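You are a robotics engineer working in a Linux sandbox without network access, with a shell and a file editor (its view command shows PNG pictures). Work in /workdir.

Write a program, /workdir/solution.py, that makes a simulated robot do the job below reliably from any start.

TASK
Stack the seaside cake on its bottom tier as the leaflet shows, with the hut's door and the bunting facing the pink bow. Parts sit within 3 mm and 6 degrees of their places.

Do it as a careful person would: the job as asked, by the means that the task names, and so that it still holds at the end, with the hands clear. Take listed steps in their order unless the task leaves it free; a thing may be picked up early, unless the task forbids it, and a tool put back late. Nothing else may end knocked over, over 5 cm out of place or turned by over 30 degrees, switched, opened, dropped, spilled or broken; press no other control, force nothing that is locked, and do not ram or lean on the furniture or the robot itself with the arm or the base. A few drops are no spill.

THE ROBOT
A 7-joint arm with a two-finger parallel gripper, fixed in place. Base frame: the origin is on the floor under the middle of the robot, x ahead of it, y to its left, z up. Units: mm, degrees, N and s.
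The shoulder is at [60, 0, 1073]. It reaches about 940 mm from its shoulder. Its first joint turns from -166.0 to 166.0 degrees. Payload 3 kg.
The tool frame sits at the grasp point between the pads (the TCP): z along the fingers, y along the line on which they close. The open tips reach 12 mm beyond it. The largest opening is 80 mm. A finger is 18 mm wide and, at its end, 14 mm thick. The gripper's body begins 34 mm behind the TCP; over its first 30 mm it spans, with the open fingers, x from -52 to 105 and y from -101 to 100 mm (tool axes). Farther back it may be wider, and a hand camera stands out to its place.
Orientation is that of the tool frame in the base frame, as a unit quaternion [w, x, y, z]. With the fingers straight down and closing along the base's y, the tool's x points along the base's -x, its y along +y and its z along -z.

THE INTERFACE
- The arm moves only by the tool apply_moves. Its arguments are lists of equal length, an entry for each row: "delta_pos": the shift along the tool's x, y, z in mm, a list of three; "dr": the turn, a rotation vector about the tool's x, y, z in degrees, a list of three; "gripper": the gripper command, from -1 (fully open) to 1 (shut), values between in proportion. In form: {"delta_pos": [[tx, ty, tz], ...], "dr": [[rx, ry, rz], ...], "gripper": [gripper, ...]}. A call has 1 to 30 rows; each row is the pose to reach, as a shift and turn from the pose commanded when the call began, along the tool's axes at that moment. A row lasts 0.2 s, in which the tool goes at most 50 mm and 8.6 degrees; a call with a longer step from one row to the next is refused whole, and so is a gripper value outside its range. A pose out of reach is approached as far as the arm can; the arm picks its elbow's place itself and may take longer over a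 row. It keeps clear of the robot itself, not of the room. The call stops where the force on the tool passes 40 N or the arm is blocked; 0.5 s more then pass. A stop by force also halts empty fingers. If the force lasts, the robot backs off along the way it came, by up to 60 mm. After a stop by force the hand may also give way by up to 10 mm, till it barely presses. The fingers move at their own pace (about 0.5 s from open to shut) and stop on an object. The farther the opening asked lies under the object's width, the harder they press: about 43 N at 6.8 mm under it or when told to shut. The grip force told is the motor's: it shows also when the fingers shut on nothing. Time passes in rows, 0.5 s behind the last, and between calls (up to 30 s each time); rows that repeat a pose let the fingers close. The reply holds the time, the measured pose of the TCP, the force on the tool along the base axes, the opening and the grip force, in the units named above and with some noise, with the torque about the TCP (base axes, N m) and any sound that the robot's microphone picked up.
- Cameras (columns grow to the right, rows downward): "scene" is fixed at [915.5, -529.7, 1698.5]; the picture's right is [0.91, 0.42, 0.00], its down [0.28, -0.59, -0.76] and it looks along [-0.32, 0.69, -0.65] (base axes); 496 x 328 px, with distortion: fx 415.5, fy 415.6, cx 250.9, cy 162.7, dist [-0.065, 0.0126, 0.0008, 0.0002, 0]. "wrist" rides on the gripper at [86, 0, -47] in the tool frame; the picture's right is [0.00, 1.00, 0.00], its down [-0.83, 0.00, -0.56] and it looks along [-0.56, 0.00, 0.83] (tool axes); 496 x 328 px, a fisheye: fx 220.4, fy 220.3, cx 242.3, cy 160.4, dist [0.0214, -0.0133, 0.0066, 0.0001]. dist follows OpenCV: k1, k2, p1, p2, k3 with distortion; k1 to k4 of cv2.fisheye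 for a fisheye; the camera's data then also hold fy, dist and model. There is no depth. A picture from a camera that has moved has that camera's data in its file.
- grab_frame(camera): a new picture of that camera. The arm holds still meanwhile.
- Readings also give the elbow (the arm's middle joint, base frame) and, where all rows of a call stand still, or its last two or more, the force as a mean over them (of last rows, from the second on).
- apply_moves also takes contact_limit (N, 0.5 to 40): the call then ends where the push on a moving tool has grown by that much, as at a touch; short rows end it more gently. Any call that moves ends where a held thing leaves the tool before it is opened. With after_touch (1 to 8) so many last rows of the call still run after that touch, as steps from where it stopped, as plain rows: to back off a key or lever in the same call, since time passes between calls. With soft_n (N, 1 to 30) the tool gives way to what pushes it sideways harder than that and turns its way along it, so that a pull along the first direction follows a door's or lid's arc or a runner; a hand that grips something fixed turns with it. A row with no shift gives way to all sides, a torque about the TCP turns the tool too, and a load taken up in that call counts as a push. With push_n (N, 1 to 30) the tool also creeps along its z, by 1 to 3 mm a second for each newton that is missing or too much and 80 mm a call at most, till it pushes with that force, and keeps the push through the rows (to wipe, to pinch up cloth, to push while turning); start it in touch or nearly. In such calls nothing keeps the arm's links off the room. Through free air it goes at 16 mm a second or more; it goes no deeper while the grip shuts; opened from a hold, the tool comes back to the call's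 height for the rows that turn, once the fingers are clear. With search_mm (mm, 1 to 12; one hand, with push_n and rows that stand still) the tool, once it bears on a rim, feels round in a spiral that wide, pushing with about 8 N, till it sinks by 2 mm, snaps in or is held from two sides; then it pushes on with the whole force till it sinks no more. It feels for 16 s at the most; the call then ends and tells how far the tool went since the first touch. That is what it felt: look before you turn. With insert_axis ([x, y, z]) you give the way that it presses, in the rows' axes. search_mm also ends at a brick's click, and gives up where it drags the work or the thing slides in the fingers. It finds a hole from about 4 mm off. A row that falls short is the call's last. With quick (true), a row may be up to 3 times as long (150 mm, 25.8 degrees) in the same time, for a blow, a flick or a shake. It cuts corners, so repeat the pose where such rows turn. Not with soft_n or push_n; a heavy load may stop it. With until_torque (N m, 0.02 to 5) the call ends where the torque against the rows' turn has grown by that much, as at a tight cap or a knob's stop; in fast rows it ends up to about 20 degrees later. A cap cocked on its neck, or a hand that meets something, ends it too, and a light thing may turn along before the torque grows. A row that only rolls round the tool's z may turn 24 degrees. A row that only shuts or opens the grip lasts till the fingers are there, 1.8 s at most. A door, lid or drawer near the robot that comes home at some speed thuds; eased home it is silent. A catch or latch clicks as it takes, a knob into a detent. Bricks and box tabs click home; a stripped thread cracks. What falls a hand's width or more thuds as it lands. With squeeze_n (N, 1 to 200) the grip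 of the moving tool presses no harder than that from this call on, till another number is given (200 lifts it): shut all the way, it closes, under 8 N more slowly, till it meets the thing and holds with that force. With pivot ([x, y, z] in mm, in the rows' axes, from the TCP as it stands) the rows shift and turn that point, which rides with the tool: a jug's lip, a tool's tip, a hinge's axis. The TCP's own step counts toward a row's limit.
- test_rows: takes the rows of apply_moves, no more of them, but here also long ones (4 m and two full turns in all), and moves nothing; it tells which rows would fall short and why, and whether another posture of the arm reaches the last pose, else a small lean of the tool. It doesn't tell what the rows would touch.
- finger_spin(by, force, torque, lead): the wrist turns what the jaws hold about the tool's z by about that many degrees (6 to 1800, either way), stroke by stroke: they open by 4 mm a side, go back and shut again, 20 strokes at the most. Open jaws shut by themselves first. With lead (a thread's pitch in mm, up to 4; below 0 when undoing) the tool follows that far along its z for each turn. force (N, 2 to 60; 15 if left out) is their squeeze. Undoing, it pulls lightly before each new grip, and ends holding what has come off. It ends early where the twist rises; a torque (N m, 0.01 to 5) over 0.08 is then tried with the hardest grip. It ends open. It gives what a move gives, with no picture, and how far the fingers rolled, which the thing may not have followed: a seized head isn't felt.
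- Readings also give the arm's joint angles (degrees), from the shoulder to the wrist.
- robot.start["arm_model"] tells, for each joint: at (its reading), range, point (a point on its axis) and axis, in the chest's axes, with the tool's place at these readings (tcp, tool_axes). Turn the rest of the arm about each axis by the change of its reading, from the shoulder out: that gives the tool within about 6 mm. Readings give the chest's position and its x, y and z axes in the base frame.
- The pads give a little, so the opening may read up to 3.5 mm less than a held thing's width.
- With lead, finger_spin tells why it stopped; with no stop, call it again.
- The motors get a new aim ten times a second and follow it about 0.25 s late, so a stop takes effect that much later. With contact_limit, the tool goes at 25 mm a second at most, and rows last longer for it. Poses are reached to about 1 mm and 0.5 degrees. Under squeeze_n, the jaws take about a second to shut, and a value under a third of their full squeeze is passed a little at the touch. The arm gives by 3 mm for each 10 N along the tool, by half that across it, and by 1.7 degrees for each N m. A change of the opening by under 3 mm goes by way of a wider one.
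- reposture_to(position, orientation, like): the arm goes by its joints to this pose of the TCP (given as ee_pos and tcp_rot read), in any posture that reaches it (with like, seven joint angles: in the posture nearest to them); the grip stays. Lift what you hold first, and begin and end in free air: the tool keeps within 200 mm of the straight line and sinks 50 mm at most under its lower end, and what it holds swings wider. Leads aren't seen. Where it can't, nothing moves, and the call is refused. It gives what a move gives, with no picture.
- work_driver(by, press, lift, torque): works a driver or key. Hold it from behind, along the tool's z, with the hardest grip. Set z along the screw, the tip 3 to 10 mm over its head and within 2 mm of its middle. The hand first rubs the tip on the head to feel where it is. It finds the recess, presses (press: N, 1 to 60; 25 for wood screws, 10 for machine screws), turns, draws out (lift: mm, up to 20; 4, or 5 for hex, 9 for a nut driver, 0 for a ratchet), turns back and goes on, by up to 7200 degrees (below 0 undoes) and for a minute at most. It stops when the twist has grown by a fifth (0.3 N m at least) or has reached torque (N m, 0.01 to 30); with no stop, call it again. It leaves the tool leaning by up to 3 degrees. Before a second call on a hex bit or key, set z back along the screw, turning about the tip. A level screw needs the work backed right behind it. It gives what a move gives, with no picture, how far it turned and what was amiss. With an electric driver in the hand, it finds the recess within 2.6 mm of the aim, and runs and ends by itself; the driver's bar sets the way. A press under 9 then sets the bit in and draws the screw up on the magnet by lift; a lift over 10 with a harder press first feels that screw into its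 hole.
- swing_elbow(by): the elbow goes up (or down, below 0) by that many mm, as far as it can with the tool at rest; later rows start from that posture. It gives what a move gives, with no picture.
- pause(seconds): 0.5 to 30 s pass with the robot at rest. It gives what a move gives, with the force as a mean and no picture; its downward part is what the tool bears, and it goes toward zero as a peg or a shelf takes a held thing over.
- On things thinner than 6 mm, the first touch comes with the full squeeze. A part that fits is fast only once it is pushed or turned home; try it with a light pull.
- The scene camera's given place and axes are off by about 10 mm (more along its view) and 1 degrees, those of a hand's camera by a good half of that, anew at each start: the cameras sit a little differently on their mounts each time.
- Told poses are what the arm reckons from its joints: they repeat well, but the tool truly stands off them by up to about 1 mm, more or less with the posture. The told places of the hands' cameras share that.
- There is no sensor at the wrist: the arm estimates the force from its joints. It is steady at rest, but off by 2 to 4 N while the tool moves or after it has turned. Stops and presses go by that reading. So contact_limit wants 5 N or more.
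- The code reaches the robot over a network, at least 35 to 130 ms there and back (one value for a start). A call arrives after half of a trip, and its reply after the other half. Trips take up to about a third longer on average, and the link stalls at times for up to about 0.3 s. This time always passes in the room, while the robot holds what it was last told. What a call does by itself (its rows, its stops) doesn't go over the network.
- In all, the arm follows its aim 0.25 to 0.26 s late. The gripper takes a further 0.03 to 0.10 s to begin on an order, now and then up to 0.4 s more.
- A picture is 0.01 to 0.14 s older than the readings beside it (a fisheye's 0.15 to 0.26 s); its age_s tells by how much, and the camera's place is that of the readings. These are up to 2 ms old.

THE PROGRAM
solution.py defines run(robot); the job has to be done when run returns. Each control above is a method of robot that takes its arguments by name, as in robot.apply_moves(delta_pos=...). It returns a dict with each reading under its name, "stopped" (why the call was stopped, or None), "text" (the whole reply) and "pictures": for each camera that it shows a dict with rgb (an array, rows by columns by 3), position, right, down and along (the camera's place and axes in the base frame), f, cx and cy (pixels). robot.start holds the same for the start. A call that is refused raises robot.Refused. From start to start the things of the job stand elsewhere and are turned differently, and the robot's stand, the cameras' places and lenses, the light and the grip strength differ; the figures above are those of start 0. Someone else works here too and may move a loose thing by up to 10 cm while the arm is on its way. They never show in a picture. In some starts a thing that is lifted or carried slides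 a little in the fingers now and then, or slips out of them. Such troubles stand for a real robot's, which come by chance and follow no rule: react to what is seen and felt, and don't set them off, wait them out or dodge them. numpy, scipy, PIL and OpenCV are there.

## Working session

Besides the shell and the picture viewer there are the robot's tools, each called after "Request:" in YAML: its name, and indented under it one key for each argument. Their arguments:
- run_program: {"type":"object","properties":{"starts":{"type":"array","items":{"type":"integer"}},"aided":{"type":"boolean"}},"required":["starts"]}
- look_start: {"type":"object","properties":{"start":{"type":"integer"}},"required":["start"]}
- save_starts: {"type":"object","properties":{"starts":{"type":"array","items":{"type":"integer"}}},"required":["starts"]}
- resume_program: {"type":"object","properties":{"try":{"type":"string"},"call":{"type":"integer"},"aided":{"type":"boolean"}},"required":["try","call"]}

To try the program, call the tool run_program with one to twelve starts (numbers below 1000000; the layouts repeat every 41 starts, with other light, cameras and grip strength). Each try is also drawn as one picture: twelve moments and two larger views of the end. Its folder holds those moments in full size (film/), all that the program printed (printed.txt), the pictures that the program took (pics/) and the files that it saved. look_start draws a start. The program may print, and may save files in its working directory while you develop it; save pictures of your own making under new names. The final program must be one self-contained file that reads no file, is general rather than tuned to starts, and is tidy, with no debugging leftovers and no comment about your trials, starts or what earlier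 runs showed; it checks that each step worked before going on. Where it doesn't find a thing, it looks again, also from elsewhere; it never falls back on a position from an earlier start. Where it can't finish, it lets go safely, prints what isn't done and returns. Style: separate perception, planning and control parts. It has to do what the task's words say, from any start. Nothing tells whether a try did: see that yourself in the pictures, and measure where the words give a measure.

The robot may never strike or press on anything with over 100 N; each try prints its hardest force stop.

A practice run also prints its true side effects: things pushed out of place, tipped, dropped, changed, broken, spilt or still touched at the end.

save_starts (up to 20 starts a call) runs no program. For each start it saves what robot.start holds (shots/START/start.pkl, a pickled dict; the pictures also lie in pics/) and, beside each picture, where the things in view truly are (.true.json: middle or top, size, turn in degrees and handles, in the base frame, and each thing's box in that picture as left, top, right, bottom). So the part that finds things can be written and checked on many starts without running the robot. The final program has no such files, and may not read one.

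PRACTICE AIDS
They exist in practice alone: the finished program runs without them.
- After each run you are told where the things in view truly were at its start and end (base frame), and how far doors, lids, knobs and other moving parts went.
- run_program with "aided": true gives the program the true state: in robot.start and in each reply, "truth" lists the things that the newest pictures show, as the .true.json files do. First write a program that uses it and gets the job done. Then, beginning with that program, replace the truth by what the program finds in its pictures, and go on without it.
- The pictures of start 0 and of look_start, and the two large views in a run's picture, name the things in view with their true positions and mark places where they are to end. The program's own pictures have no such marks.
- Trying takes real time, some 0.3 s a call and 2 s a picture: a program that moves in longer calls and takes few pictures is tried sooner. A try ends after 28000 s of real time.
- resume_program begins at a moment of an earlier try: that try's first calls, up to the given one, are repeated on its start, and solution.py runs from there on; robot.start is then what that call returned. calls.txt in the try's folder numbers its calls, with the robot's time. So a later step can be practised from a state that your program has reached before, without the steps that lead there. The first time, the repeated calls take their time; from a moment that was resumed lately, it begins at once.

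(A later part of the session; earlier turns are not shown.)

```bash
cd /workdir; cat src/f_plan.py
```

```text
# ----------------------------------------------------------------------------
# Planning: postures, clearance, routes and grasps
# ----------------------------------------------------------------------------

class Kinematics:
    """The arm's joints as the robot describes them; works on stacks of postures."""

    def __init__(self, start):
        model = start["arm_model"]
        chest = shift(*start["chest position"])
        chest[:3, :3] = np.array(start["chest axes"]).T
        self.zero = np.array(model["at"])
        self.low, self.high = np.array(model["range"]).T + [[10], [-10]]
        self.low[3:5], self.high[4] = (42, -110), 110  # no stretched elbow, no flipped wrist
        self.allow_straight_wrist(False)
        self.points = carry(chest, np.array(model["point"]))
        self.axes = unit(np.array(model["axis"]) @ chest[:3, :3].T)
        tool = shift(*model["tcp"])
        tool[:3, :3] = Rotation.from_matrix(np.array(model["tool_axes"]).T).as_matrix()
        self.tool = chest @ tool
        self.shoulder = self.points[0]

    def allow_straight_wrist(self, allowed):
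        self.low[5] = -15 if allowed else 12

    def forward(self, joints):
        """Tool poses, and a point on each joint's axis and that axis."""
        count = len(joints)
        rot, pos = np.tile(np.eye(3), (count, 1, 1)), np.zeros((count, 3))
        points, axes = np.empty((count, 7, 3)), np.empty((count, 7, 3))
        angles = np.radians(joints - self.zero)[:, :, None, None]
        for i, (point, axis) in enumerate(zip(self.points, self.axes)):
            points[:, i], axes[:, i] = rot @ point + pos, rot @ axis
            cross = np.cross(np.eye(3), axis)
            rot = rot @ (np.eye(3) + np.sin(angles[:, i]) * cross + (1 - np.cos(angles[:, i])) * cross @ cross)
            pos = points[:, i] - rot @ point
        links = np.tile(np.eye(4), (count, 1, 1))
        links[:, :3, :3], links[:, :3, 3] = rot, pos
        return links @ self.tool, points, axes

    def _first_guess(self, poses):
        joints = np.tile([0.0, 15, 0, 95, 0, 70, 0], (len(poses), 1))
        joints[:, 0] = heading((poses[:, :3, 3] - 200 * poses[:, :3, 2] - self.shoulder).T)
        across = np.einsum("nij,ni->jn", self.forward(joints)[0][:, :3, :3], poses[:, :3, 0])
        joints[:, 6] = heading(across)
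        return joints

    def solve(self, poses, seeds=None):
        """Postures with the elbow up (or near the seeds), and how many degrees each has to spare."""
        joints = self._first_guess(poses) if seeds is None else np.array(seeds, float)
        free, busy = [0, 1, 3, 4, 5, 6], np.arange(len(poses))
        for _ in range(30):
            tools, points, axes = self.forward(joints[busy])
            turns = Rotation.from_matrix(poses[busy, :3, :3] @ np.swapaxes(tools[:, :3, :3], 1, 2)).as_rotvec()
            misses = np.c_[(poses[busy, :3, 3] - tools[:, :3, 3]) / 300, turns]
            slopes = np.concatenate([np.cross(axes, tools[:, None, :3, 3] - points) / 300, axes], -1)[:, free]
            steps = np.linalg.solve(slopes @ np.swapaxes(slopes, 1, 2) + 1e-3 * np.eye(6), slopes @ misses[..., None])
            steps = np.degrees(steps[..., 0])
            joints[np.ix_(busy, free)] += steps / np.maximum(1, np.abs(steps).max(1, keepdims=True) / 20)
            joints[:, 3] = np.maximum(joints[:, 3], self.low[3] - 8)
            busy = busy[np.abs(misses).max(1) > 1e-4]
            if not len(busy):
                break
        if seeds is None:
            middle = (self.low[6] + self.high[6]) / 2
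            joints[:, 6] = middle + wrap(joints[:, 6] - middle)
        spare = np.minimum(joints - self.low, self.high - joints).min(1)
        spare[busy] = -90
        return joints, spare


def shell(step, *clouds):
    """Points some step apart on the convex hull of the clouds, its corners among them."""
    hull = ConvexHull(np.vstack(clouds))
    faces = hull.points[hull.simplices]
    count = int(2 * np.ptp(hull.points, axis=0).max() / step)
    shares = np.array([(i, j, count - i - j) for i in range(count + 1) for j in range(count + 1 - i)]) / count
    points = (shares @ faces).reshape(-1, 3)
    points = points[np.argsort(-np.linalg.norm(points - points.mean(0), axis=1))]
    return points[np.unique(points // step, axis=0, return_index=True)[1]]


# The hand in the tool's frame: body, box on its back, camera, the camera's stalk, handle and wrist.
HAND_POINTS = np.vstack([
    shell(7, box((-21, 21), (-99, 99), (-34,)), box((-23, 23), (-102, 102), (-44,)),
          box((-32, 32), (-104, 104), (-100,))),
    shell(7, box((-52, -28), (-17, 17), (-84, -45))), shell(7, box((72, 108), (-16, 16), (-88, -46))),
    shell(9, box((28,), (-7, 7), (-100, -82)), box((75,), (-7, 7), (-84, -66))),
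    shell(12, box((-37, 37), (-90, 0), (-152, -108)), box((-10, 10), (104,), (-128, -100))),
    shell(12, circle(47, (0, 0, -102)), circle(47, (0, 0, -160)), circle(54, (0, 0, -175)), circle(54, (0, 0, -290)))])
FINGER_POINTS = np.vstack([shell(4, box((-9, 9), (0, 14), (-8, 12))),
                           shell(4, box((-9, 9), (6, 15), (-8,)), box((-11, 11), (12, 27), (-34, -25)))])
# The forearm from the wrist's middle, with z along it and y along the wrist's hinge.
FOREARM_OFFSET = 80.0
FOREARM_POINTS = shell(14, sphere(58, (0, 0, 0)), sphere(54, (0, FOREARM_OFFSET, 0)),
                       sphere(62, (0, 0, -250)), sphere(62, (0, 0, -340)))
MAST, MAST_ROOM = np.array([-135.0, 175.0]), 90.0  # the mast on the robot's own stand, and the berth to give it


def finger_points(opening):
    one = FINGER_POINTS + Y * opening / 2
    return np.vstack([one, one * (1, -1, 1)])


def jaw_room(width):
    """How far the jaws open to come round a part of this width."""
    return min(width + 20, 80)


class Relief:
    """How high the table and the things on it reach, over a grid round the robot."""
    CELL, CELLS = 2.0, 1200

    def __init__(self, table, things):
        self.table, self.heights = table, np.full((self.CELLS, self.CELLS), table, np.float32)
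        self._grown = {}
        for thing in things:
            for solid in thing.kind.shape.solids:
                self._add(solid, thing.pose)

    def _cells(self, points):
        return np.clip(np.rint(points[..., :2] / self.CELL).astype(int) + self.CELLS // 2, 0, self.CELLS - 1)

    def _add(self, solid, pose):
        cells = self._cells(carry(pose, solid.corners))
        window = tuple(map(slice, np.maximum(cells.min(0) - 1, 0), np.minimum(cells.max(0) + 2, self.CELLS)))
        places = (np.moveaxis(np.mgrid[window], 0, -1) - self.CELLS // 2) * self.CELL
        planes = solid.planes @ inverse(pose)
        rise = np.where(np.abs(planes[:, 2]) < 1e-4, 1e-4, planes[:, 2])
        levels = -(places @ planes[:, :2].T + planes[:, 3] - 1.0) / rise
        top, bottom = levels[..., rise > 0].min(-1), levels[..., rise < 0].max(-1)
        self.heights[window] = np.maximum(self.heights[window], np.where(top > bottom, top - 1.0, 0))

    def gaps(self, points, around=0.0):
        """How far the points are above all that stands within a distance of them."""
        if around not in self._grown:
            size = 2 * round(around / self.CELL) + 1
            self._grown[around] = cv2.dilate(self.heights, cv2.getStructuringElement(cv2.MORPH_ELLIPSE, (size, size)))
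        cells = self._cells(points)
        return points[..., 2] - self._grown[around][cells[..., 0], cells[..., 1]]


@dataclass(eq=False)
class Seat:
    """A part's place in the cake, given in the frame of the base that bears it."""
    kind: Kind
    tier: Thing
    base: Thing
    local: np.ndarray
    filled: Thing = None

    @property
    def depth(self):
        return self.kind.peg

    @property
    def pose(self):
        return nearest_turn(self.base.pose, self.tier.pose, self.base.kind.period) @ self.local

    def poses(self):
        return [self.pose @ turn(Z, angle) for angle in np.arange(0, 360, self.kind.period)]

    def holds(self, thing):
        off = difference(self.pose, nearest_turn(thing.pose, self.pose, self.kind.period))
        any_turn = self.kind in (BALL, PILLAR)
        return np.linalg.norm(off[:3]) < 4 and np.linalg.norm(off[3:5]) < 6 and (any_turn or abs(off[5]) < 5)


@dataclass(eq=False)
class Rest:
    """A place where a part can be left for a while, and how deep it sinks in there."""
    kind: Kind
    pose: np.ndarray
    depth: float
    base = None

    def poses(self):
        return [self.pose]


def leeway(seat):
    """How far above its place a part may be let go."""
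    return 1 if seat.depth else 5


def recipe(scene):
    """The leaflet's places, in the order of its steps."""
    bases = [scene.tier, *scene.all(PLATE), *scene.all(TOP_TIER)]
    return [Seat(kind, scene.tier, base, local) for base in bases for kind, local in base.kind.sockets]


def crowding(relief, shoulder, point):
    """How hard it is to work at a point: for what stands round it, and for its distance."""
    around = np.vstack([circle(radius, point) for radius in (30, 60, 90, 120)])
    heights = np.minimum(point[2] - relief.gaps(around) - relief.table, 100)
    return heights.mean() + max(0, np.linalg.norm((point - shoulder)[:2]) - 680) / 5


def free_spots(scene, thing, shoulder):
    """Places on the table with room for the thing, the easiest first."""
    relief, ticks = scene.relief(thing), np.arange(-600, 601, 40)
    spots = box(ticks, ticks, (0,)) + scene.tier.pose[:3, 3]
    edge = 100 if thing.kind in (PILLAR, TOP_TIER, PLATE) else 70
    spots = spots[(scene.beyond_table(spots) < -edge) & (relief.gaps(spots, thing.kind.shape.radius + 15) > -3)]
    return np.array(sorted(spots, key=lambda spot: crowding(relief, shoulder, spot))[:60])


def upright_rests(scene, thing, spots):
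    """Groups of rests, a group for each place, where the part can stand: on the table or in a pillar's hole."""
    kind, places = thing.kind, []
    if kind in (PLATE, TOP_TIER):
        places = [(shift(*spot), 0) for spot in spots[spread_out(spots[:30], 6)]]
    elif kind in (HUT, BALL):
        relief = scene.relief(thing)
        holes = [scene.tier.pose @ shift(x, y, TIER_TOP - kind.peg) for x, y in PILLAR_HOLES]
        places = [(hole, kind.peg) for hole in holes if relief.gaps(hole[:3, 3], 20) > -kind.peg - 3]
    return [[Rest(kind, pose @ turn(Z, angle), depth) for angle in ALL_ROUND] for pose, depth in places]


def lying_rests(thing, spots):
    """Rests at which the part lies on the table, on the side that is lowest now."""
    flat = swing(thing.pose[:3, :3] @ nearest_rest(thing.kind, thing.pose), Z) @ shift(*-thing.middle) @ thing.pose
    flat = shift(z=-carry(flat, thing.kind.shape.corners)[:, 2].min()) @ flat
    return [Rest(thing.kind, shift(*spot) @ turn(Z, angle) @ flat, 0) for spot in spots for angle in range(0, 360, 30)]


def holds_from_above(thing, table):
    """The thing's grips that keep the hand above it and off the table, each with its whole cost; cheapest first."""
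    kind = thing.kind
    spin = turn(Z, heading(thing.pose[2, :2]) if kind in ROUND and thing.tilt > 3 else 0)
    if kind is BALL:
        spin = spin @ shift(z=BALL_MIDDLE) @ turn(Y, thing.tilt) @ shift(z=-BALL_MIDDLE)
    offered = FALLEN_ARCH_GRIPS if thing.flat else kind.grips
    holds = spin @ np.array([grip.pose for grip in offered])
    tools, leans = thing.pose @ holds, angle_between(holds[:, :3, 2], -Z)
    askew = np.abs(holds[:, 2, 1]) * (kind is BALL)  # a finger would near the ball's stick
    costs = [grip.cost for grip in offered] + leans / 10 + 20 * np.abs(tools[:, 2, 1]) + 10 * askew
    usable = (tools[:, 2, 2] < -0.3) & (askew < 0.6) & (carry(tools, HAND_POINTS[::9])[..., 2].min(1) > table + 5)
    return [Grip(holds[i], offered[i].width, costs[i]) for i in np.argsort(costs) if usable[i]]


def keeps_off(frames, body, relief, margin):
    """At which of the frames the body's points stay a margin away from everything."""
    free = np.ones(len(frames), bool)
    for stride in (45, 9, 1):
        free[free] = relief.gaps(carry(frames[free], body[::stride]), max(margin, 4)).min(1, initial=np.inf) > margin
    return free


def hand_clear(tools, relief, opening, margin):
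    free = keeps_off(tools, finger_points(opening), relief, margin / 2 if margin < 20 else margin)
    free[free] = keeps_off(tools[free], HAND_POINTS, relief, margin)
    return free


def room_to_let_go(tool, relief, width):
    """Whether the hand touches nothing as it opens at this pose and draws back."""
    tools = np.array([tool @ shift(z=-back) for back in (0, 15, 30, 45)])
    return relief.gaps(carry(tools, np.vstack([HAND_POINTS, finger_points(width + 10)]))).min() > 0


def shoves(scene, thing, relief):
    """Shifts along which the thing can slide without meeting anything; none if it is in a hole or up on the cake."""
    shape, found = thing.kind.shape, []
    points = carry(thing.pose, shape.skin - 3 * shape.skin_normals)  # shrunk, for it may touch its neighbours
    if np.percentile(relief.gaps(points), 2) < -8 or points[:, 2].min() > scene.table + 40:
        return found
    for angle, length in itertools.product(ALL_ROUND, (20, 40, 70, 105, 140)):
        shove = length * turn(Z, angle)[:3, 0]
        passed = np.linspace(points, points + shove, length // 10 + 1)
        if relief.gaps(passed[1:]).min() > -3 and scene.beyond_table(passed[-1]).max() < -18 \
                and scene.beyond_table((thing.middle + shove)[None])[0] < -45:
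            found.append(shove)
    return found


def pushers(thing, shove):
    """Poses from which the shut fingers can give the thing that shove, and how unwelcome each is."""
    points, way = carry(thing.pose, thing.kind.shape.skin) - thing.middle, unit(shove)
    across, floor, starts, costs = np.cross(Z, way), points[:, 2].min(), [], []
    asides = np.array([0, -0.3, 0.3, -0.6, 0.6]) * thing.kind.shape.radius
    for height, aside in itertools.product((3,) if thing.flat else (4, 14, 30, 68), asides):
        met = points[(np.abs(points @ across - aside) < 10) & (points[:, 2] > floor + height + 3 * (not thing.flat))]
        along = np.sort(met @ way)
        for rear in along[np.diff(along, prepend=-np.inf) > 35] if len(met) > 3 else []:
            starts.append(thing.middle + (rear - 19) * way + aside * across + (floor + height + 12) * Z)
            costs.append(height / 10 + abs(aside) / 3)
    attitudes = box(ALL_ROUND, range(-60, 61, 15), (0, -15, 15))
    tools = np.array([tool_pose((0, 0, (abs(lean) + 2 * abs(roll)) / 12), azimuth, lean) @ turn(X, roll)
                      for azimuth, lean, roll in attitudes])
    tools = np.array([shift(*start) @ tools for start in starts]).reshape(-1, 4, 4)
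    return tools, np.add.outer(costs, np.abs(attitudes[:, 1:]).sum(1) / 10).ravel()


class Planner:
    APPROACH = 70.0

    def __init__(self, start):
        self.kinematics = Kinematics(start)

    def mast_gaps(self, joints):
        tools, points, _ = self.kinematics.forward(joints)
        body = np.hstack([carry(tools, HAND_POINTS[::40]), np.linspace(points[:, 3], points[:, 4], 8, axis=1)])
        return np.linalg.norm(body[..., :2] - MAST, axis=-1).min(1)

    def way_round_mast(self, joints):
        """Runs of postures that free a forearm from behind the mast: swung away, stretched, brought round."""
        _, (points,), (axes,) = self.kinematics.forward(joints[None])
        elbow, forearm = points[3], points[4] + FOREARM_OFFSET * axes[5]
        if not heading(forearm - elbow) > heading(MAST - elbow[:2]) > 0:
            return []
        away = joints + (30, 0, 0, -20, 0, 0, 0)
        stations = np.array([joints, away, (*away[:3], 50, *away[4:]), (away[0], -40, 0, 50, 0, 30, away[6]),
                             (45, -20, 0, 125, 0, 70, 45)])
        return [self._between(start, goal) for start, goal in zip(stations, stations[1:])]

    def clear(self, joints, relief, opening, margin, load=None, mast_room=MAST_ROOM):
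        """Which postures keep the hand, its load and the forearm a margin away from everything."""
        tools, points, axes = self.kinematics.forward(joints)
        forearms = np.tile(np.eye(4), (len(joints), 1, 1))
        forearms[:, :3] = np.stack([np.cross(axes[:, 5], axes[:, 4]), axes[:, 5], axes[:, 4], points[:, 4]], -1)
        free = hand_clear(tools, relief, opening, margin) & keeps_off(forearms, FOREARM_POINTS, relief, max(margin, 12))
        free &= self.mast_gaps(joints) > mast_room
        return free if load is None else free & keeps_off(tools, load, relief, margin)

    def rate(self, poses, relief, opening, moves=()):
        """A cost for working at each pose; infinite where it can't be done.

        moves: pairs of a motion in the base frame and one in the tool's that must be possible from there too.
        """
        costs, live = np.full(len(poses), np.inf), np.flatnonzero(hand_clear(poses, relief, opening, 4))
        if not len(live):
            return costs
        joints, spare = self.kinematics.solve(poses[live])
        for before, after in [(np.eye(4), np.eye(4)), *moves]:
            live, joints, spare = live[spare > 0], joints[spare > 0], spare[spare > 0]
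            if not len(live):
                return costs
            moved, left = self.kinematics.solve(before @ poses[live] @ after, joints)
            spare = np.where(self.clear(moved, relief, opening, 4), np.minimum(spare, left), -90)
        tight = sum(~self.clear(joints, relief, opening, margin) * 1.5 for margin in (8, 14))
        costs[live] = np.where(spare > 0, tight + np.maximum(0, 20 - spare) / 8, np.inf)
        return costs

    def viewpoint(self, poses, costs, relief):
        """The cheapest of these poses that is in reach and in free air, or None."""
        joints, spare = self.kinematics.solve(poses)
        costs = np.where((spare > 3) & self.clear(joints, relief, 80, 24), costs, np.inf)
        return poses[costs.argmin()] if np.isfinite(costs.min()) else None

    def overview(self, azimuth, reach, height, lean, relief):
        """A pose near the wished one, which is given by its azimuth, distance and height from the shoulder."""
        changes = box(range(-12, 13, 4), (0, 60, 120), (0, 60, 120))
        poses = [tool_pose(self.kinematics.shoulder + out * turn(Z, aside)[:3, 0] + up * Z, aside, lean)
                 for aside, out, up in changes + (azimuth, reach, height)]
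        return self.viewpoint(np.array(poses), np.abs(changes) @ (1 / 4, 1 / 50, 1 / 50), relief)

    def close_view(self, mount, target, wish, relief, screens):
        """A pose from which the camera has a clear sight of the target, near a wished (azimuth, lean, distance)."""
        changes = box(range(-60, 61, 12), range(-24, 25, 12), (0, 40, 90, 160))
        poses = np.array([tool_pose((0, 0, 0), azimuth, lean) for azimuth, lean, _ in changes + wish])
        cameras, distances = poses @ mount, changes[:, 2:] + wish[2]
        eyes = target - distances * cameras[:, :3, 2]
        poses[:, :3, 3] = eyes - cameras[:, :3, 3]
        hidden = np.mean([screens.gaps(np.linspace(target, eyes, 30)[3:], room).min(0) < 0 for room in (4, 16)], 0)
        return self.viewpoint(poses, np.abs(changes) @ (1 / 12, 1 / 12, 1 / 40) + 6 * hidden, relief)

    def placings(self, holds, seats, relief, width):
        """For each hold (the tool's pose in the part's frame): the least cost of seating it, the seat and the pose."""
        kind = seats[0].kind
        options = [(seat, pose) for seat in seats for pose in seat.poses()]
        tools = shift(z=leeway(seats[0])) @ np.array([pose for _, pose in options])[None] @ holds[:, None]
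        moves = [(np.eye(4), shift(z=-45)), (shift(z=seats[0].depth + 30), np.eye(4))]
        if kind is PLATE and seats[0].base:
            moves += [(seats[0].pose @ turn(Z, angle) @ inverse(seats[0].pose), np.eye(4)) for angle in (-45, 45)]
        costs = self.rate(tools.reshape(-1, 4, 4), relief, width + 10, moves).reshape(len(holds), -1)
        if seats[0].base:
            costs -= [np.linalg.norm(pose[:3, 3] - self.kinematics.shoulder) / 30 for _, pose in options]
            costs += 7 * np.maximum(-holds[:, 2, :1] - 0.3, 0)  # a camera under the hand can't look into the hole
        if kind is ARCH:  # it looks alike from behind, but keeps its front if it can
            costs[:, 1:] += 30
        return [(row.min(), *options[row.argmin()]) for row in costs]

    def takings(self, grips, poses, relief):
        """The cost of taking a part with each grip (columns) from each of the poses (rows)."""
        costs, widths = np.zeros((len(poses), len(grips))), np.array([grip.width for grip in grips])
        moves = [(np.eye(4), shift(z=-self.APPROACH)), (shift(z=45), np.eye(4))]
        for width in set(widths):
            tools = np.array(poses)[:, None] @ np.array([grip.pose for grip in grips if grip.width == width])
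            rated = self.rate(tools.reshape(-1, 4, 4), relief, jaw_room(width), moves)
            costs[:, widths == width] = rated.reshape(len(poses), -1)
        return costs + [grip.cost for grip in grips]

    def grasps(self, thing, relief):
        """The grips with which the thing can be taken, cheapest first."""
        grips = holds_from_above(thing, relief.table)
        costs = self.takings(grips, [thing.pose], relief)[0]
        return [Grip(grips[i].pose, grips[i].width, costs[i]) for i in np.argsort(costs) if np.isfinite(costs[i])]

    def grasp_for(self, grips, seats, relief):
        """The best of the grips that also serves to seat the part, or None."""
        size = max(2, 600 // sum(len(seat.poses()) for seat in seats))
        for batch in (grips[first:first + size] for first in range(0, len(grips), size)):
            holds, width = np.array([grip.pose for grip in batch]), max(grip.width for grip in batch)
            rated = self.placings(holds, seats, relief, width)
            totals = [grip.cost + cost for grip, (cost, _, _) in zip(batch, rated)]
            if np.isfinite(min(totals)):
                return batch[np.argmin(totals)]
        return None

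    def transfer(self, scene, thing, seats):
        """A grip for the thing (or None), and the groups of places to try with it, one after another.

        Where no grip serves for the seats, it serves for a rest from which they are one or two more grips away.
        """
        self.kinematics.allow_straight_wrist(thing.flat)  # it can only be seated with the hand leant far out
        kind, relief = thing.kind, scene.relief(thing)
        grips, spots = self.grasps(thing, relief), free_spots(scene, thing, self.kinematics.shoulder)
        back = [Rest(kind, thing.pose, max(0, -relief.gaps(carry(thing.pose, kind.shape.corners)).min()))]
        stands = upright_rests(scene, thing, spots)
        lying = self._handiest(lying_rests(thing, spots), relief) if grips and thing.tilt > 45 else []
        goals = []
        for group in [seats, *stands, *lying] if grips else []:
            grip = self.grasp_for(grips, group, relief)
            if grip or group in stands:
                onward = group is seats or self._leads_to(goals, group[0], relief)
                if grip and onward:
                    return grip, [group, back, *stands, *lying]
                goals += [group] * onward
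            goals = goals or [seats]
        return None, []

    def _handiest(self, rests, relief):
        """Those lying rests, each as a group, from which the part can best be taken so as to stand it up."""
        probes = holds_from_above(Thing(rests[0].kind, rests[0].pose), relief.table)[:32:4]
        costs = self.takings(probes, [rest.pose for rest in rests], relief).min(1)
        return [[rests[i]] for i in np.argsort(costs, kind="stable")[:60] if np.isfinite(costs[i])]

    def _leads_to(self, goals, rest, relief):
        grips = self.grasps(Thing(rest.kind, rest.pose), relief)
        return any(self.grasp_for(grips, goal, relief) for goal in goals)

    def rake(self, scene, thing):
        """The start and the shift of a stroke of the shut fingers that shoves a thing into the open, or None."""
        others, everything = scene.relief(thing), scene.relief()
        options, grips = shoves(scene, thing, others), holds_from_above(thing, scene.table)
        if not options:
            return None
        rolls = thing.kind in ROUND and thing.tilt > 45
        takings = self.takings(grips[::len(grips) // 80 + 1], [shift(*shove) @ thing.pose for shove in options], others)
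        costs = -8 * np.log(np.isfinite(takings).mean(1) + 0.002)
        costs += [crowding(others, self.kinematics.shoulder, thing.middle + shove) + np.linalg.norm(shove) / 30
                  + 8 * rolls * np.linalg.norm(np.cross(thing.pose[:3, 2], unit(shove))) for shove in options]
        for shove in np.array(options)[np.argsort(costs)]:
            (tools, costs), stroke = pushers(thing, shove), shove + 7 * unit(shove)
            usable = hand_clear(shift(*stroke) @ tools, others, 0, 4)
            tools, costs = tools[usable], costs[usable]
            costs += self.rate(tools, everything, 0, [(shift(z=45), np.eye(4))])
            tools, costs = tools[np.isfinite(costs)], costs[np.isfinite(costs)]
            moves = [(shift(*stroke * share), np.eye(4)) for share in (0.25, 0.5, 0.75, 1)]
            costs += self.rate(tools, others, 0, [*moves, (shift(*stroke + 45 * Z), np.eye(4))])
            if np.isfinite(costs).any():
                return tools[costs.argmin()], stroke
        return None

    def route(self, start, goal, relief, opening, load=None):
        """Postures from start to goal that rise as far as is needed to pass over things; None if there is no way."""
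        def free(postures, margin):
            return self.clear(postures, relief, opening, margin, load, mast_room)

        mast_room = min(MAST_ROOM, self.mast_gaps(np.array([start, goal])).min() - 15)
        pairs = itertools.product(self._exits(start, free), self._exits(goal, free))
        for (_, first), (_, second) in sorted(pairs, key=lambda pair: pair[0][0] + pair[1][0]):
            middle = self._between(first, second)
            if free(middle, 20).all():
                return np.vstack([self._between(start, first), middle[1:], self._between(second, goal)[1:]])
        return None

    def _exits(self, joints, free):
        """Postures in free air above a posture, each with its distance."""
        tool = self.kinematics.forward(joints[None])[0][0]
        inwards = unit((self.kinematics.shoulder - tool[:3, 3]) * (1, 1, 0))
        rises, pulls = (0, 25, 50, 80, 120, 170, 230, 300), (0, 0.3, 0.8)
        offsets = np.unique([rise * (Z + pull * inwards) for rise in rises for pull in pulls], axis=0)
        raised, spare = self.kinematics.solve(np.array([shift(*offset) @ tool for offset in offsets]),
                                              np.tile(joints, (len(offsets), 1)))
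        usable = (spare > min(0, spare[np.argmin(offsets[:, 2])]) - 4) & free(raised, 20)
        return [(np.linalg.norm(offset), posture) for offset, posture in zip(offsets[usable], raised[usable])
                if not offset[:2].any() or free(self._between(joints, posture)[1:], 8).all()]

    def _between(self, start, goal):
        """Postures along a straight way of the joints, some 20 mm or 4 degrees of the tool apart."""
        tools = self.kinematics.forward(np.linspace(start, goal, 9))[0]
        steps = np.array([difference(a, b) for a, b in zip(tools, tools[1:])])
        longest = max(np.linalg.norm(steps[:, :3], axis=1).max() / 22, np.linalg.norm(steps[:, 3:], axis=1).max() / 4)
        return np.linspace(start, goal, int(np.ceil(8 * longest - 0.01)) + 1)
```

```bash
cd /workdir; cat src/e_search.py
```

```text
def tier_from_holes(view):
    """The bottom tier's pose, but for quarter turns, from its four holes round a fifth; None if it isn't shown."""
    grey = view.tones[..., 0]
    dark = (grey < 0.68 * cv2.morphologyEx(grey, cv2.MORPH_CLOSE, np.ones((35, 35)))) & (view.usable > 0)
    _, _, stats, middles = cv2.connectedComponentsWithStats(dark.astype(np.uint8))
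    width, height, area = stats[:, 2:].T
    spots = view.on_plane(middles[(area >= 4) & (area < 900) & (area > 0.45 * width * height)], view.eye[2] - 1)
    spots = (spots - view.eye) @ (1, 1j, 0)
    spread, found = np.hypot(*PILLAR_HOLES[0]), []
    for centre, corner in itertools.permutations(spots, 2):
        arm = corner - centre
        if 100 < spread / abs(arm) < 650 and 0 <= np.angle(arm) < 1.7:
            gaps = np.abs(centre + arm * 1j ** np.arange(4)[:, None] - spots)
            if gaps.min(1).max() < 0.15 * abs(arm):
                corners = spots[gaps.argmin(1)]
                centre, arm = corners.mean(), np.mean(corners / 1j ** np.arange(4))
                top = view.eye + np.array([centre.real, centre.imag, -1]) * spread / abs(arm)
                pose = shift(*top - TIER_TOP * Z) @ turn(Z, np.angle(arm, deg=True) - 45)
                pose = fit(TIER.shape, pose, [view], (5, 5, 10, 2, 2, 3), blurs=(2.5, 1.5, 1, 0.7))
                found.append((edge_support(TIER.shape, pose, [view]), pose))
    support, pose = max(found, key=lambda pair: pair[0], default=(0, None))
    return pose if support > 0.45 else None


def tier_front(views, pose):
    """The tier's pose turned by quarters so that the ball's hole and the pink bow are where they belong."""
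    def signs(turned):
        hole = carry(turned, np.vstack([[*BALL_HOLE, TIER_TOP], circle(7, (*BALL_HOLE, TIER_TOP), 8)]))
        bow, total = carry(turned, box(range(-20, 21, 4), (-93,), range(10, 31, 4))), 0
        for view in views:
            if view.sees(hole, []).all():
                grey = view.tones[view.index(view.project(hole))][:, 0]
                total += 1 - grey[0] / np.median(grey[1:])
            seen = bow[view.sees(bow, [(TIER.shape, turned)])]
            total += np.sum(view.colours()[view.index(view.project(seen))][:, COLOUR_INDEX["pink"]] > -1) / len(bow)
        return total

    return max((pose @ turn(Z, angle) for angle in (0, 90, 180, 270)), key=signs)


def calibrate(views, sightings):
    """Finds the camera's true seat from sightings of the tier; returns the tier's pose and the scatter in pixels."""
    holes = np.array([(x, y, TIER_TOP) for x, y in [(0, 0), *PILLAR_HOLES]])
    first = shift(*sightings[0][:3, 3]) @ turn(Z, heading(sightings[0][:3, 0]))
    pixels = [view.project(carry(nearest_turn(pose, first, 90), holes)) for view, pose in zip(views, sightings)]

    def tier_at(state):
        return first @ shift(*state[6:9]) @ turn(Z, state[9])

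    def misses(state):
        points = carry(tier_at(state), holes)
        rows = [view.project(points, view.told @ nudge(state[:6])) - seen for view, seen in zip(views, pixels)]
        return np.r_[np.ravel(rows), 0.3 * state[:6] / (6, 6, 10, 0.6, 0.6, 0.6)]

    result = least_squares(misses, np.zeros(10), loss="soft_l1", f_scale=0.5)
    views[0].optics.correction = nudge(result.x[:6])
    return tier_at(result.x), result.fun[:-6].std()


def colour_cast(views, sightings):
    """The hue that the white icing has in the pictures."""
    icing = [view.chroma[view.index(view.project(carry(pose, circle(25, TIER_TOP * Z))))]
             for view, pose in zip(views, sightings)]
    return np.median(np.vstack(icing), axis=0)


def table_outline(views, tier):
    """The outline of the table top that the tier stands on."""
    ticks = np.arange(-1200, 1201, 15)
    places = box(ticks, ticks, (0,)) + tier[:3, 3]
    votes = np.zeros(len(places))
    for view in views:
        pixels = view.index(view.project(places))
        votes += (view.colours()[pixels][:, COLOUR_INDEX["table"]] > -0.5) * view.usable[pixels]
    mask = cv2.morphologyEx((votes > 0).astype(np.uint8).reshape(len(ticks), -1), cv2.MORPH_OPEN, np.ones((3, 3)))
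    labels = cv2.connectedComponents(mask)[1].ravel()
    around = labels[(labels > 0) & (np.linalg.norm(places - tier[:3, 3], axis=1) < 250)]
    return ConvexHull(places[labels == np.bincount(around).argmax(), :2])


class Evidence:
    """How much better each colour would explain each pixel of a view than the table and the known things do."""

    def __init__(self, view, scene, screens):
        self.view = view
        height, width = view.usable.shape
        self.rays = view.rays(box(np.arange(0.5, height, 2), np.arange(0.5, width, 2), (0,))[:, 1::-1])
        depths, colours = view.cast_rays(self.rays, screens)
        bare = np.isinf(depths)
        self.depths = np.where(bare, (scene.table - view.eye[2]) / np.minimum(self.rays[:, 2], -0.01), depths)
        colours[bare & (scene.beyond_table(view.eye + self.rays * self.depths[:, None]) < -5)] = COLOUR_INDEX["table"]
        colours, trust = (np.kron(a.reshape(height // 2, -1), np.ones((2, 2), a.dtype))
                          for a in (colours, np.where(bare, 1, 0.6)))
        logs = view.colours()
        pale = logs[..., [COLOUR_INDEX[name] for name in ("white", "table", "foam", "wood")]].max(-1)
        known = np.where(colours < 0, pale, np.take_along_axis(logs, colours[..., None], -1)[..., 0])
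        gains = (logs - known[..., None]) * view.usable[..., None]
        self.gains = np.where(gains > 0, gains * trust[..., None], gains * (colours >= 0)[..., None])

    def rate(self, shape, poses, count):
        """For each pose: the gain over the shape's silhouette, the gain left over just round it, and its size."""
        points, colours = carry(poses, shape.skin[:count]), shape.skin_colours[:count]
        distances = np.linalg.norm(points - self.view.eye, axis=-1)
        normals = shape.skin_normals[:count] @ np.swapaxes(poses[:, :3, :3], 1, 2)
        pixels, middles = self.view.project(points), self.view.project(carry(poses, shape.centre[None]))
        rows, columns = self.view.index(pixels)
        shown = distances < self.depths[rows // 2 * (self.gains.shape[1] // 2) + columns // 2] + 8
        areas = np.maximum(np.sum(normals * (self.view.eye - points), -1) / distances, 0) * (400 / distances) ** 2
        areas *= shown * self.view.usable[rows, columns]
        inner = self.gains[rows, columns, colours]
        outer = self.gains[(*self.view.index(middles + 1.3 * (pixels - middles)), colours)]
        beyond = 1.3 ** 2 * np.maximum(outer, 0) - np.maximum(inner, 0)
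        return np.mean(areas * inner, 1), np.mean(areas * beyond, 1), areas.mean(1)

    def spots(self, colour, heights, random):
        """Places at these heights over what is known, drawn where that colour is unexplained."""
        gains = cv2.blur(self.gains[::2, ::2, colour], (2, 2)).ravel()
        chances = np.maximum(gains - 1, 0) ** 2 * (self.rays[:, 2] < -0.25) + 1e-9
        picks = random.choice(len(chances), len(heights), p=chances / chances.sum())
        return self.view.eye + self.rays[picks] * (self.depths[picks] + heights / self.rays[picks, 2])[:, None]


def likeness(shape, poses, evidence, count=400):
    """For each pose, how much of the views the shape explains there, and how well its colours agree."""
    gains, beyond, sizes = np.sum([each.rate(shape, poses, count) for each in evidence], axis=0)
    gains = gains - np.maximum(beyond, 0)
    return gains, gains / (sizes + 0.03)


def dropped(shape, poses, relief, sunk=0.0):
    """The poses, each raised or lowered until the shape rests on what is under it, or has sunk that far into it."""
    points = carry(poses, np.vstack([shape.corners[::len(shape.corners) // 60 + 1], shape.skin[:60]]))
    floors = points[..., 2].min(1, keepdims=True)
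    gaps = relief.gaps(points) + np.maximum(floors + sunk - points[..., 2], 0)
    poses = poses.copy()
    poses[:, 2, 3] -= np.minimum(gaps.min(1), floors[:, 0] - relief.table)
    return poses


def guesses(shape, up, evidence, count, random):
    """Poses with that side up, each of which puts some vivid point of the shape on a pixel of its colour."""
    rest = swing(up, Z)
    upper = shape.skin_normals @ up > -0.3
    vivid = upper & (shape.skin_colours != COLOUR_INDEX["white"])
    picks = random.choice(np.flatnonzero(vivid if vivid.mean() > 0.1 else upper), count)
    poses = nudges(np.outer(random.uniform(0, 360, count), np.r_[0, 0, 0, Z])) @ rest
    anchors = np.einsum("nij,nj->ni", poses[:, :3, :3], shape.skin[picks])
    heights = anchors[:, 2] - carry(rest, shape.corners)[:, 2].min()
    sources = random.integers(len(evidence), size=count)
    for source, colour in set(zip(sources, shape.skin_colours[picks])):
        these = (sources == source) & (shape.skin_colours[picks] == colour)
        poses[these, :3, 3] = evidence[source].spots(colour, heights[these], random) - anchors[these]
    return poses


def climb(shape, poses, evidence, relief, sunk, tilt, random):
    """Slides, turns and tilts resting poses at random, keeping what explains the views better; the best come first."""
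    for scale, count in zip(np.geomspace(1, 0.1, 9), np.geomspace(100, 400, 9).astype(int)):
        steps = random.normal(0, scale, (len(poses), 12, 6)) * (shape.radius / 4, shape.radius / 4, 0, tilt, tilt, 25)
        steps[:, 0] = 0
        middles = nudges(np.c_[carry(poses, shape.centre[None])[:, 0], np.zeros((len(poses), 3))])[:, None]
        trials = middles @ nudges(steps.reshape(-1, 6)).reshape(-1, 12, 4, 4) @ inverse(middles) @ poses[:, None]
        trials = dropped(shape, trials.reshape(-1, 4, 4), relief, sunk)
        gains = likeness(shape, trials, evidence, count)[0].reshape(-1, 12)
        poses = trials.reshape(-1, 12, 4, 4)[np.arange(len(poses)), gains.argmax(1)]
        poses = poses[np.argsort(-gains.max(1))[:max(3, len(poses) * 3 // 4)]]
    return poses


def search(kind, evidence, relief, askew):
    """Poses at which the kind's colours best explain the views: as it rests on a level surface, or else askew."""
    random, shape, found = np.random.default_rng(0), kind.shape, []
    rests = [([Z], 0), ([Z], kind.peg), (kind.lying, 0)] if kind.peg else [([Z], 0)]
    if askew:
        rolls = (0,) if kind in ROUND else range(0, 360, 60)
        rests = [([up for tilt in range(first, first + 60, 15) for up in tilted(tilt, rolls)], 0)
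                 for first in (10, 70, 130)]
    for ups, sunk in rests:
        starts = []
        for up in ups:
            poses = dropped(shape, guesses(shape, up, evidence, 1500 // min(len(ups), 5), random), relief, sunk)
            starts.extend(poses[np.argsort(-likeness(shape, poses, evidence, 80)[0])[:max(16 // len(ups), 5)]])
        if starts:
            found.extend(climb(shape, np.array(starts), evidence, relief, sunk, 15 * askew, random)[:3])
    return found


def pillars_on_icing(tier, views, relief):
    """Poses of a pillar lying on the white tier, where colour tells nothing: both its sides run along edges."""
    ticks, heights = np.arange(-84, 85, 3), np.linspace(4, 112, 19)
    radii = np.interp(heights, (36, 40, 47, 103, 105), (8.7, 13, 9.6, 9.6, 12.5))[:, None]
    middles = carry(tier, box(ticks, ticks, (TIER_TOP + 13,)))
    middles = middles[np.abs(relief.gaps(middles) - 13) < 3]
    greys = [np.log(cv2.GaussianBlur(view.tones[..., 0], (0, 0), 0.8) + 6) for view in views]
    slopes = [(cv2.Sobel(grey, -1, 1, 0) + 1j * cv2.Sobel(grey, -1, 0, 1)) * view.usable
              for grey, view in zip(greys, views)]
    found = []
    for angle in range(0, 360, 4):
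        pose = turn(Z, angle) @ turn(Y, 90) @ shift(z=-PILLAR.shape.centre[2])
        axis, scores = middles[:, None] + carry(pose, heights[:, None] * Z), 0
        for view, slope in zip(views, slopes):
            aside = unit(np.cross(middles - view.eye, pose[:3, 2]))[:, None]
            for side in (-1, 1):
                pixels = view.project(axis + side * radii * aside)
                edges = slope[view.index(pixels)] / (unit(pixels[:, -1:] - pixels[:, :1]) @ (1, 1j))[:, [0]]
                across = np.maximum(np.abs(edges.imag) - np.abs(edges.real), 0)
                scores += np.sqrt(np.mean(across ** 2 / (across ** 2 + 0.06), axis=1))
        scores = scores * (relief.gaps(axis, 4).min(1) > 0)
        found.append((scores.max(), shift(*middles[scores.argmax()]) @ pose))
    return [pose for _, pose in sorted(found, key=lambda pair: -pair[0])[:4]]


def best_turn(shape, pose, views, screens, turns):
    """The pose turned about its own z so that the marks on the shape match best."""
    return max((pose @ turn(Z, angle) for angle in turns),
               key=lambda turned: edge_support(shape, turned, views, screens, drawn_only=True))


class Scene:
    """What is known of the table and the things on it."""

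    def __init__(self, tier_pose, outline):
        self.tier = Thing(TIER, tier_pose)
        self.table, self.outline = tier_pose[2, 3], outline
        self.things = [self.tier]

    def all(self, kind):
        return [thing for thing in self.things if thing.kind is kind]

    def present(self, *without):
        return [thing for thing in self.things if thing.pose is not None and thing not in without]

    def screens(self, *without):
        return [(thing.kind.shape, thing.pose) for thing in self.present(*without)]

    def relief(self, *without):
        return Relief(self.table, self.present(*without))

    def beyond_table(self, points):
        return (points[:, :2] @ self.outline.equations[:, :2].T + self.outline.equations[:, 2]).max(1)

    def support(self, thing, views, pose=None):
        return edge_support(thing.kind.shape, thing.pose if pose is None else pose, views, self.screens(thing))

    def shown(self, thing, views):
        """How much of the thing's edges the views ought to show."""
        return sum(line.weights.sum() for line in outlines(thing.kind.shape, thing.pose, views, self.screens(thing), 2))

    def fitted(self, thing, views, freedom, pose=None, **options):
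        pose = thing.pose if pose is None else pose
        return fit(thing.kind.shape, pose, views, freedom, self.screens(thing), **options)

    def leant(self, arch, views, pose):
        """The arch's pose, leant in its holes as the views show it."""
        return max((pose @ turn(X, lean) for lean in np.linspace(-ARCH_PLAY, ARCH_PLAY, 5)),
                   key=lambda leant: self.support(arch, views, leant))

    def refined(self, thing, views, pose):
        """The pose fitted as closely as the way in which the thing rests allows."""
        kind, blurs = thing.kind, (6, 4, 2.5, 1.5, 1, 0.7)
        reach = max(5, kind.shape.radius / 12)
        freedom = (reach, reach, 1.5, kind.wobble, kind.wobble, 10)
        if angle_between(pose[:3, 2], Z) < 1 and abs(pose[2, 3] - self.table) < 1.5:
            pose = shift(*pose[:2, 3], self.table) @ turn(Z, heading(pose[:3, 0]))
            freedom = (reach, reach, 0.05, 0.05, 0.05, 10)
        elif angle_between(nearest_rest(kind, pose), pose[2, :3]) > 4:
            freedom = (reach, reach, 4, 12, 12, 10)
        elif kind is ARCH and pose[2, 2] > 0.9:
            pose, freedom = self.leant(thing, views, pose), (2, 2, 1, 1.5, 1.5, 2)
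        pose = self.fitted(thing, views, freedom, pose, blurs=blurs)
        if kind in (PLATE, TOP_TIER, TIER):
            pose = best_turn(kind.shape, pose, views, self.screens(thing), np.arange(0, kind.period, 3.75))
            pose = self.fitted(thing, views, freedom, pose, blurs=blurs[2:])
        return pose

    def in_fingers(self, thing, view):
        """The pose of a held thing; it is taken to have slid only where that fits the view clearly better."""
        def score(pose):
            return self.support(thing, [view], pose)

        near = self.fitted(thing, [view], (0.6, 0.8, 0.4, 1, 1, 1.5), frame=view.tool)
        starts = [(thing.pose, (12, 8, 5, 3))]
        if score(near) < 0.7:
            starts += [(shift(z=rise) @ thing.pose, (3,)) for rise in (-15, -10, -5, 5)]
        if score(near) < 0.55:
            starts += [(view.tool @ turn(Y, angle) @ inverse(view.tool) @ thing.pose, (8, 5, 3))
                       for angle in (-30, -20, -10, 10, 20, 30)]
        far = max((self.fitted(thing, [view], (5, 1, 5, 2, 6, 4), pose, frame=view.tool, blurs=(*wide, 2, 1.5, 1, 0.7))
                   for pose, wide in starts), key=score)
        return far if score(far) > score(near) + 0.08 else near

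    def remeasure(self, base, riders, views):
        """Corrects a base's place by a little, if the views bear that out; the things that ride on it go along."""
        blurs = (4, 2.5, 1.5, 1, 0.7) if base is self.tier else (1.5, 1, 0.7)
        pose = self.fitted(base, views, (1, 1, 0.05, 0.02, 0.02, 0.5), blurs=blurs)
        if self.support(base, views, pose) > self.support(base, views) - 0.03:
            motion = pose @ inverse(base.pose)
            for thing in [base, *riders]:
                thing.pose = motion @ thing.pose

    def sockets(self, thing):
        """The free places at which other things could bear the thing."""
        places = [base.pose @ local for base in self.present()
                  for kind, local in base.kind.sockets if kind is thing.kind]
        return [place for place in places
                if all(np.linalg.norm(other.pose[:3, 3] - place[:3, 3]) > 10 for other in self.present(thing))]

    def _candidates(self, thing, views, evidence):
        """Batches of rough poses for the thing, from the likeliest sort of place to the oddest."""
        def best(poses):
            gains = likeness(kind.shape, np.array(poses), evidence)[0] if poses else np.zeros(0)
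            return [poses[i] for i in np.argsort(-gains)[:4]]

        kind, relief = thing.kind, self.relief(thing)
        yield best(self.sockets(thing))
        yield best(search(kind, evidence, relief, askew=False)) + ([] if thing.pose is None else [thing.pose])
        if kind is PILLAR:
            yield pillars_on_icing(self.tier.pose, views, relief)
        if kind in PARTS:
            yield best(search(kind, evidence, relief, askew=True))

    def locate(self, thing, views):
        """Looks for the thing in the views and tells whether it was found; if so, it is given its new pose."""
        evidence, found = [Evidence(view, self, self.screens(thing)) for view in views], []
        for batch in self._candidates(thing, views, evidence):
            for pose in (self.refined(thing, views, rough) for rough in batch):
                (gain,), (agreement,) = likeness(thing.kind.shape, pose[None], evidence)
                support = self.support(thing, views, pose)
                if support > (0.42 if agreement > 0.3 else 0.52) and agreement > -0.1:
                    found.append((max(gain, 0.01) * (0.5 + support), support, pose))
            found.sort(key=lambda entry: -entry[0])
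            if found and found[0][1] > 0.62:
                break
        if found:
            thing.pose = found[0][2]
        return bool(found)

    def gone_from(self, thing, views):
        """Whether one of the views plainly shows that the thing is no longer where it was."""
        shape = thing.kind.shape
        points, colours = carry(thing.pose, shape.skin[:150]), np.unique(shape.skin_colours)
        for view in views:
            facing = np.sum(shape.skin_normals[:150] @ thing.pose[:3, :3].T * unit(view.eye - points), axis=1) > 0.5
            seen = facing & view.sees(points, self.screens(thing))
            near = np.linalg.norm(thing.middle - view.eye) < (260 if thing.kind is ARCH else 650)
            if near and seen.sum() > 0.6 * facing.sum():
                logs = view.colours()[view.index(view.project(points[seen]))]
                if np.mean(logs[:, colours].max(1) > -1.2) < 0.4:
                    return True
        return False

    def in_doubt(self, thing, views):
        """Whether the views speak against the thing's being within a few millimetres of its pose."""
        pose = self.fitted(thing, views, (1, 1, 1, 0.5, 0.5, 1), blurs=(2.5, 1.5, 1, 0.7))
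        return self.gone_from(thing, views) or (self.shown(thing, views) > 70 and self.support(thing, views, pose) < 0.42)

    def follow_tier(self, riders, views):
        """Finds the bottom tier anew, with the things that ride on it; tells whether it was found."""
        offsets = [inverse(self.tier.pose) @ thing.pose for thing in riders]
        for thing in riders:
            thing.pose = None
        found = self.locate(self.tier, views)
        self.tier.pose = tier_front(views, self.tier.pose) if found else self.tier.pose
        for thing, offset in zip(riders, offsets):
            thing.pose = self.tier.pose @ offset
        return found
```

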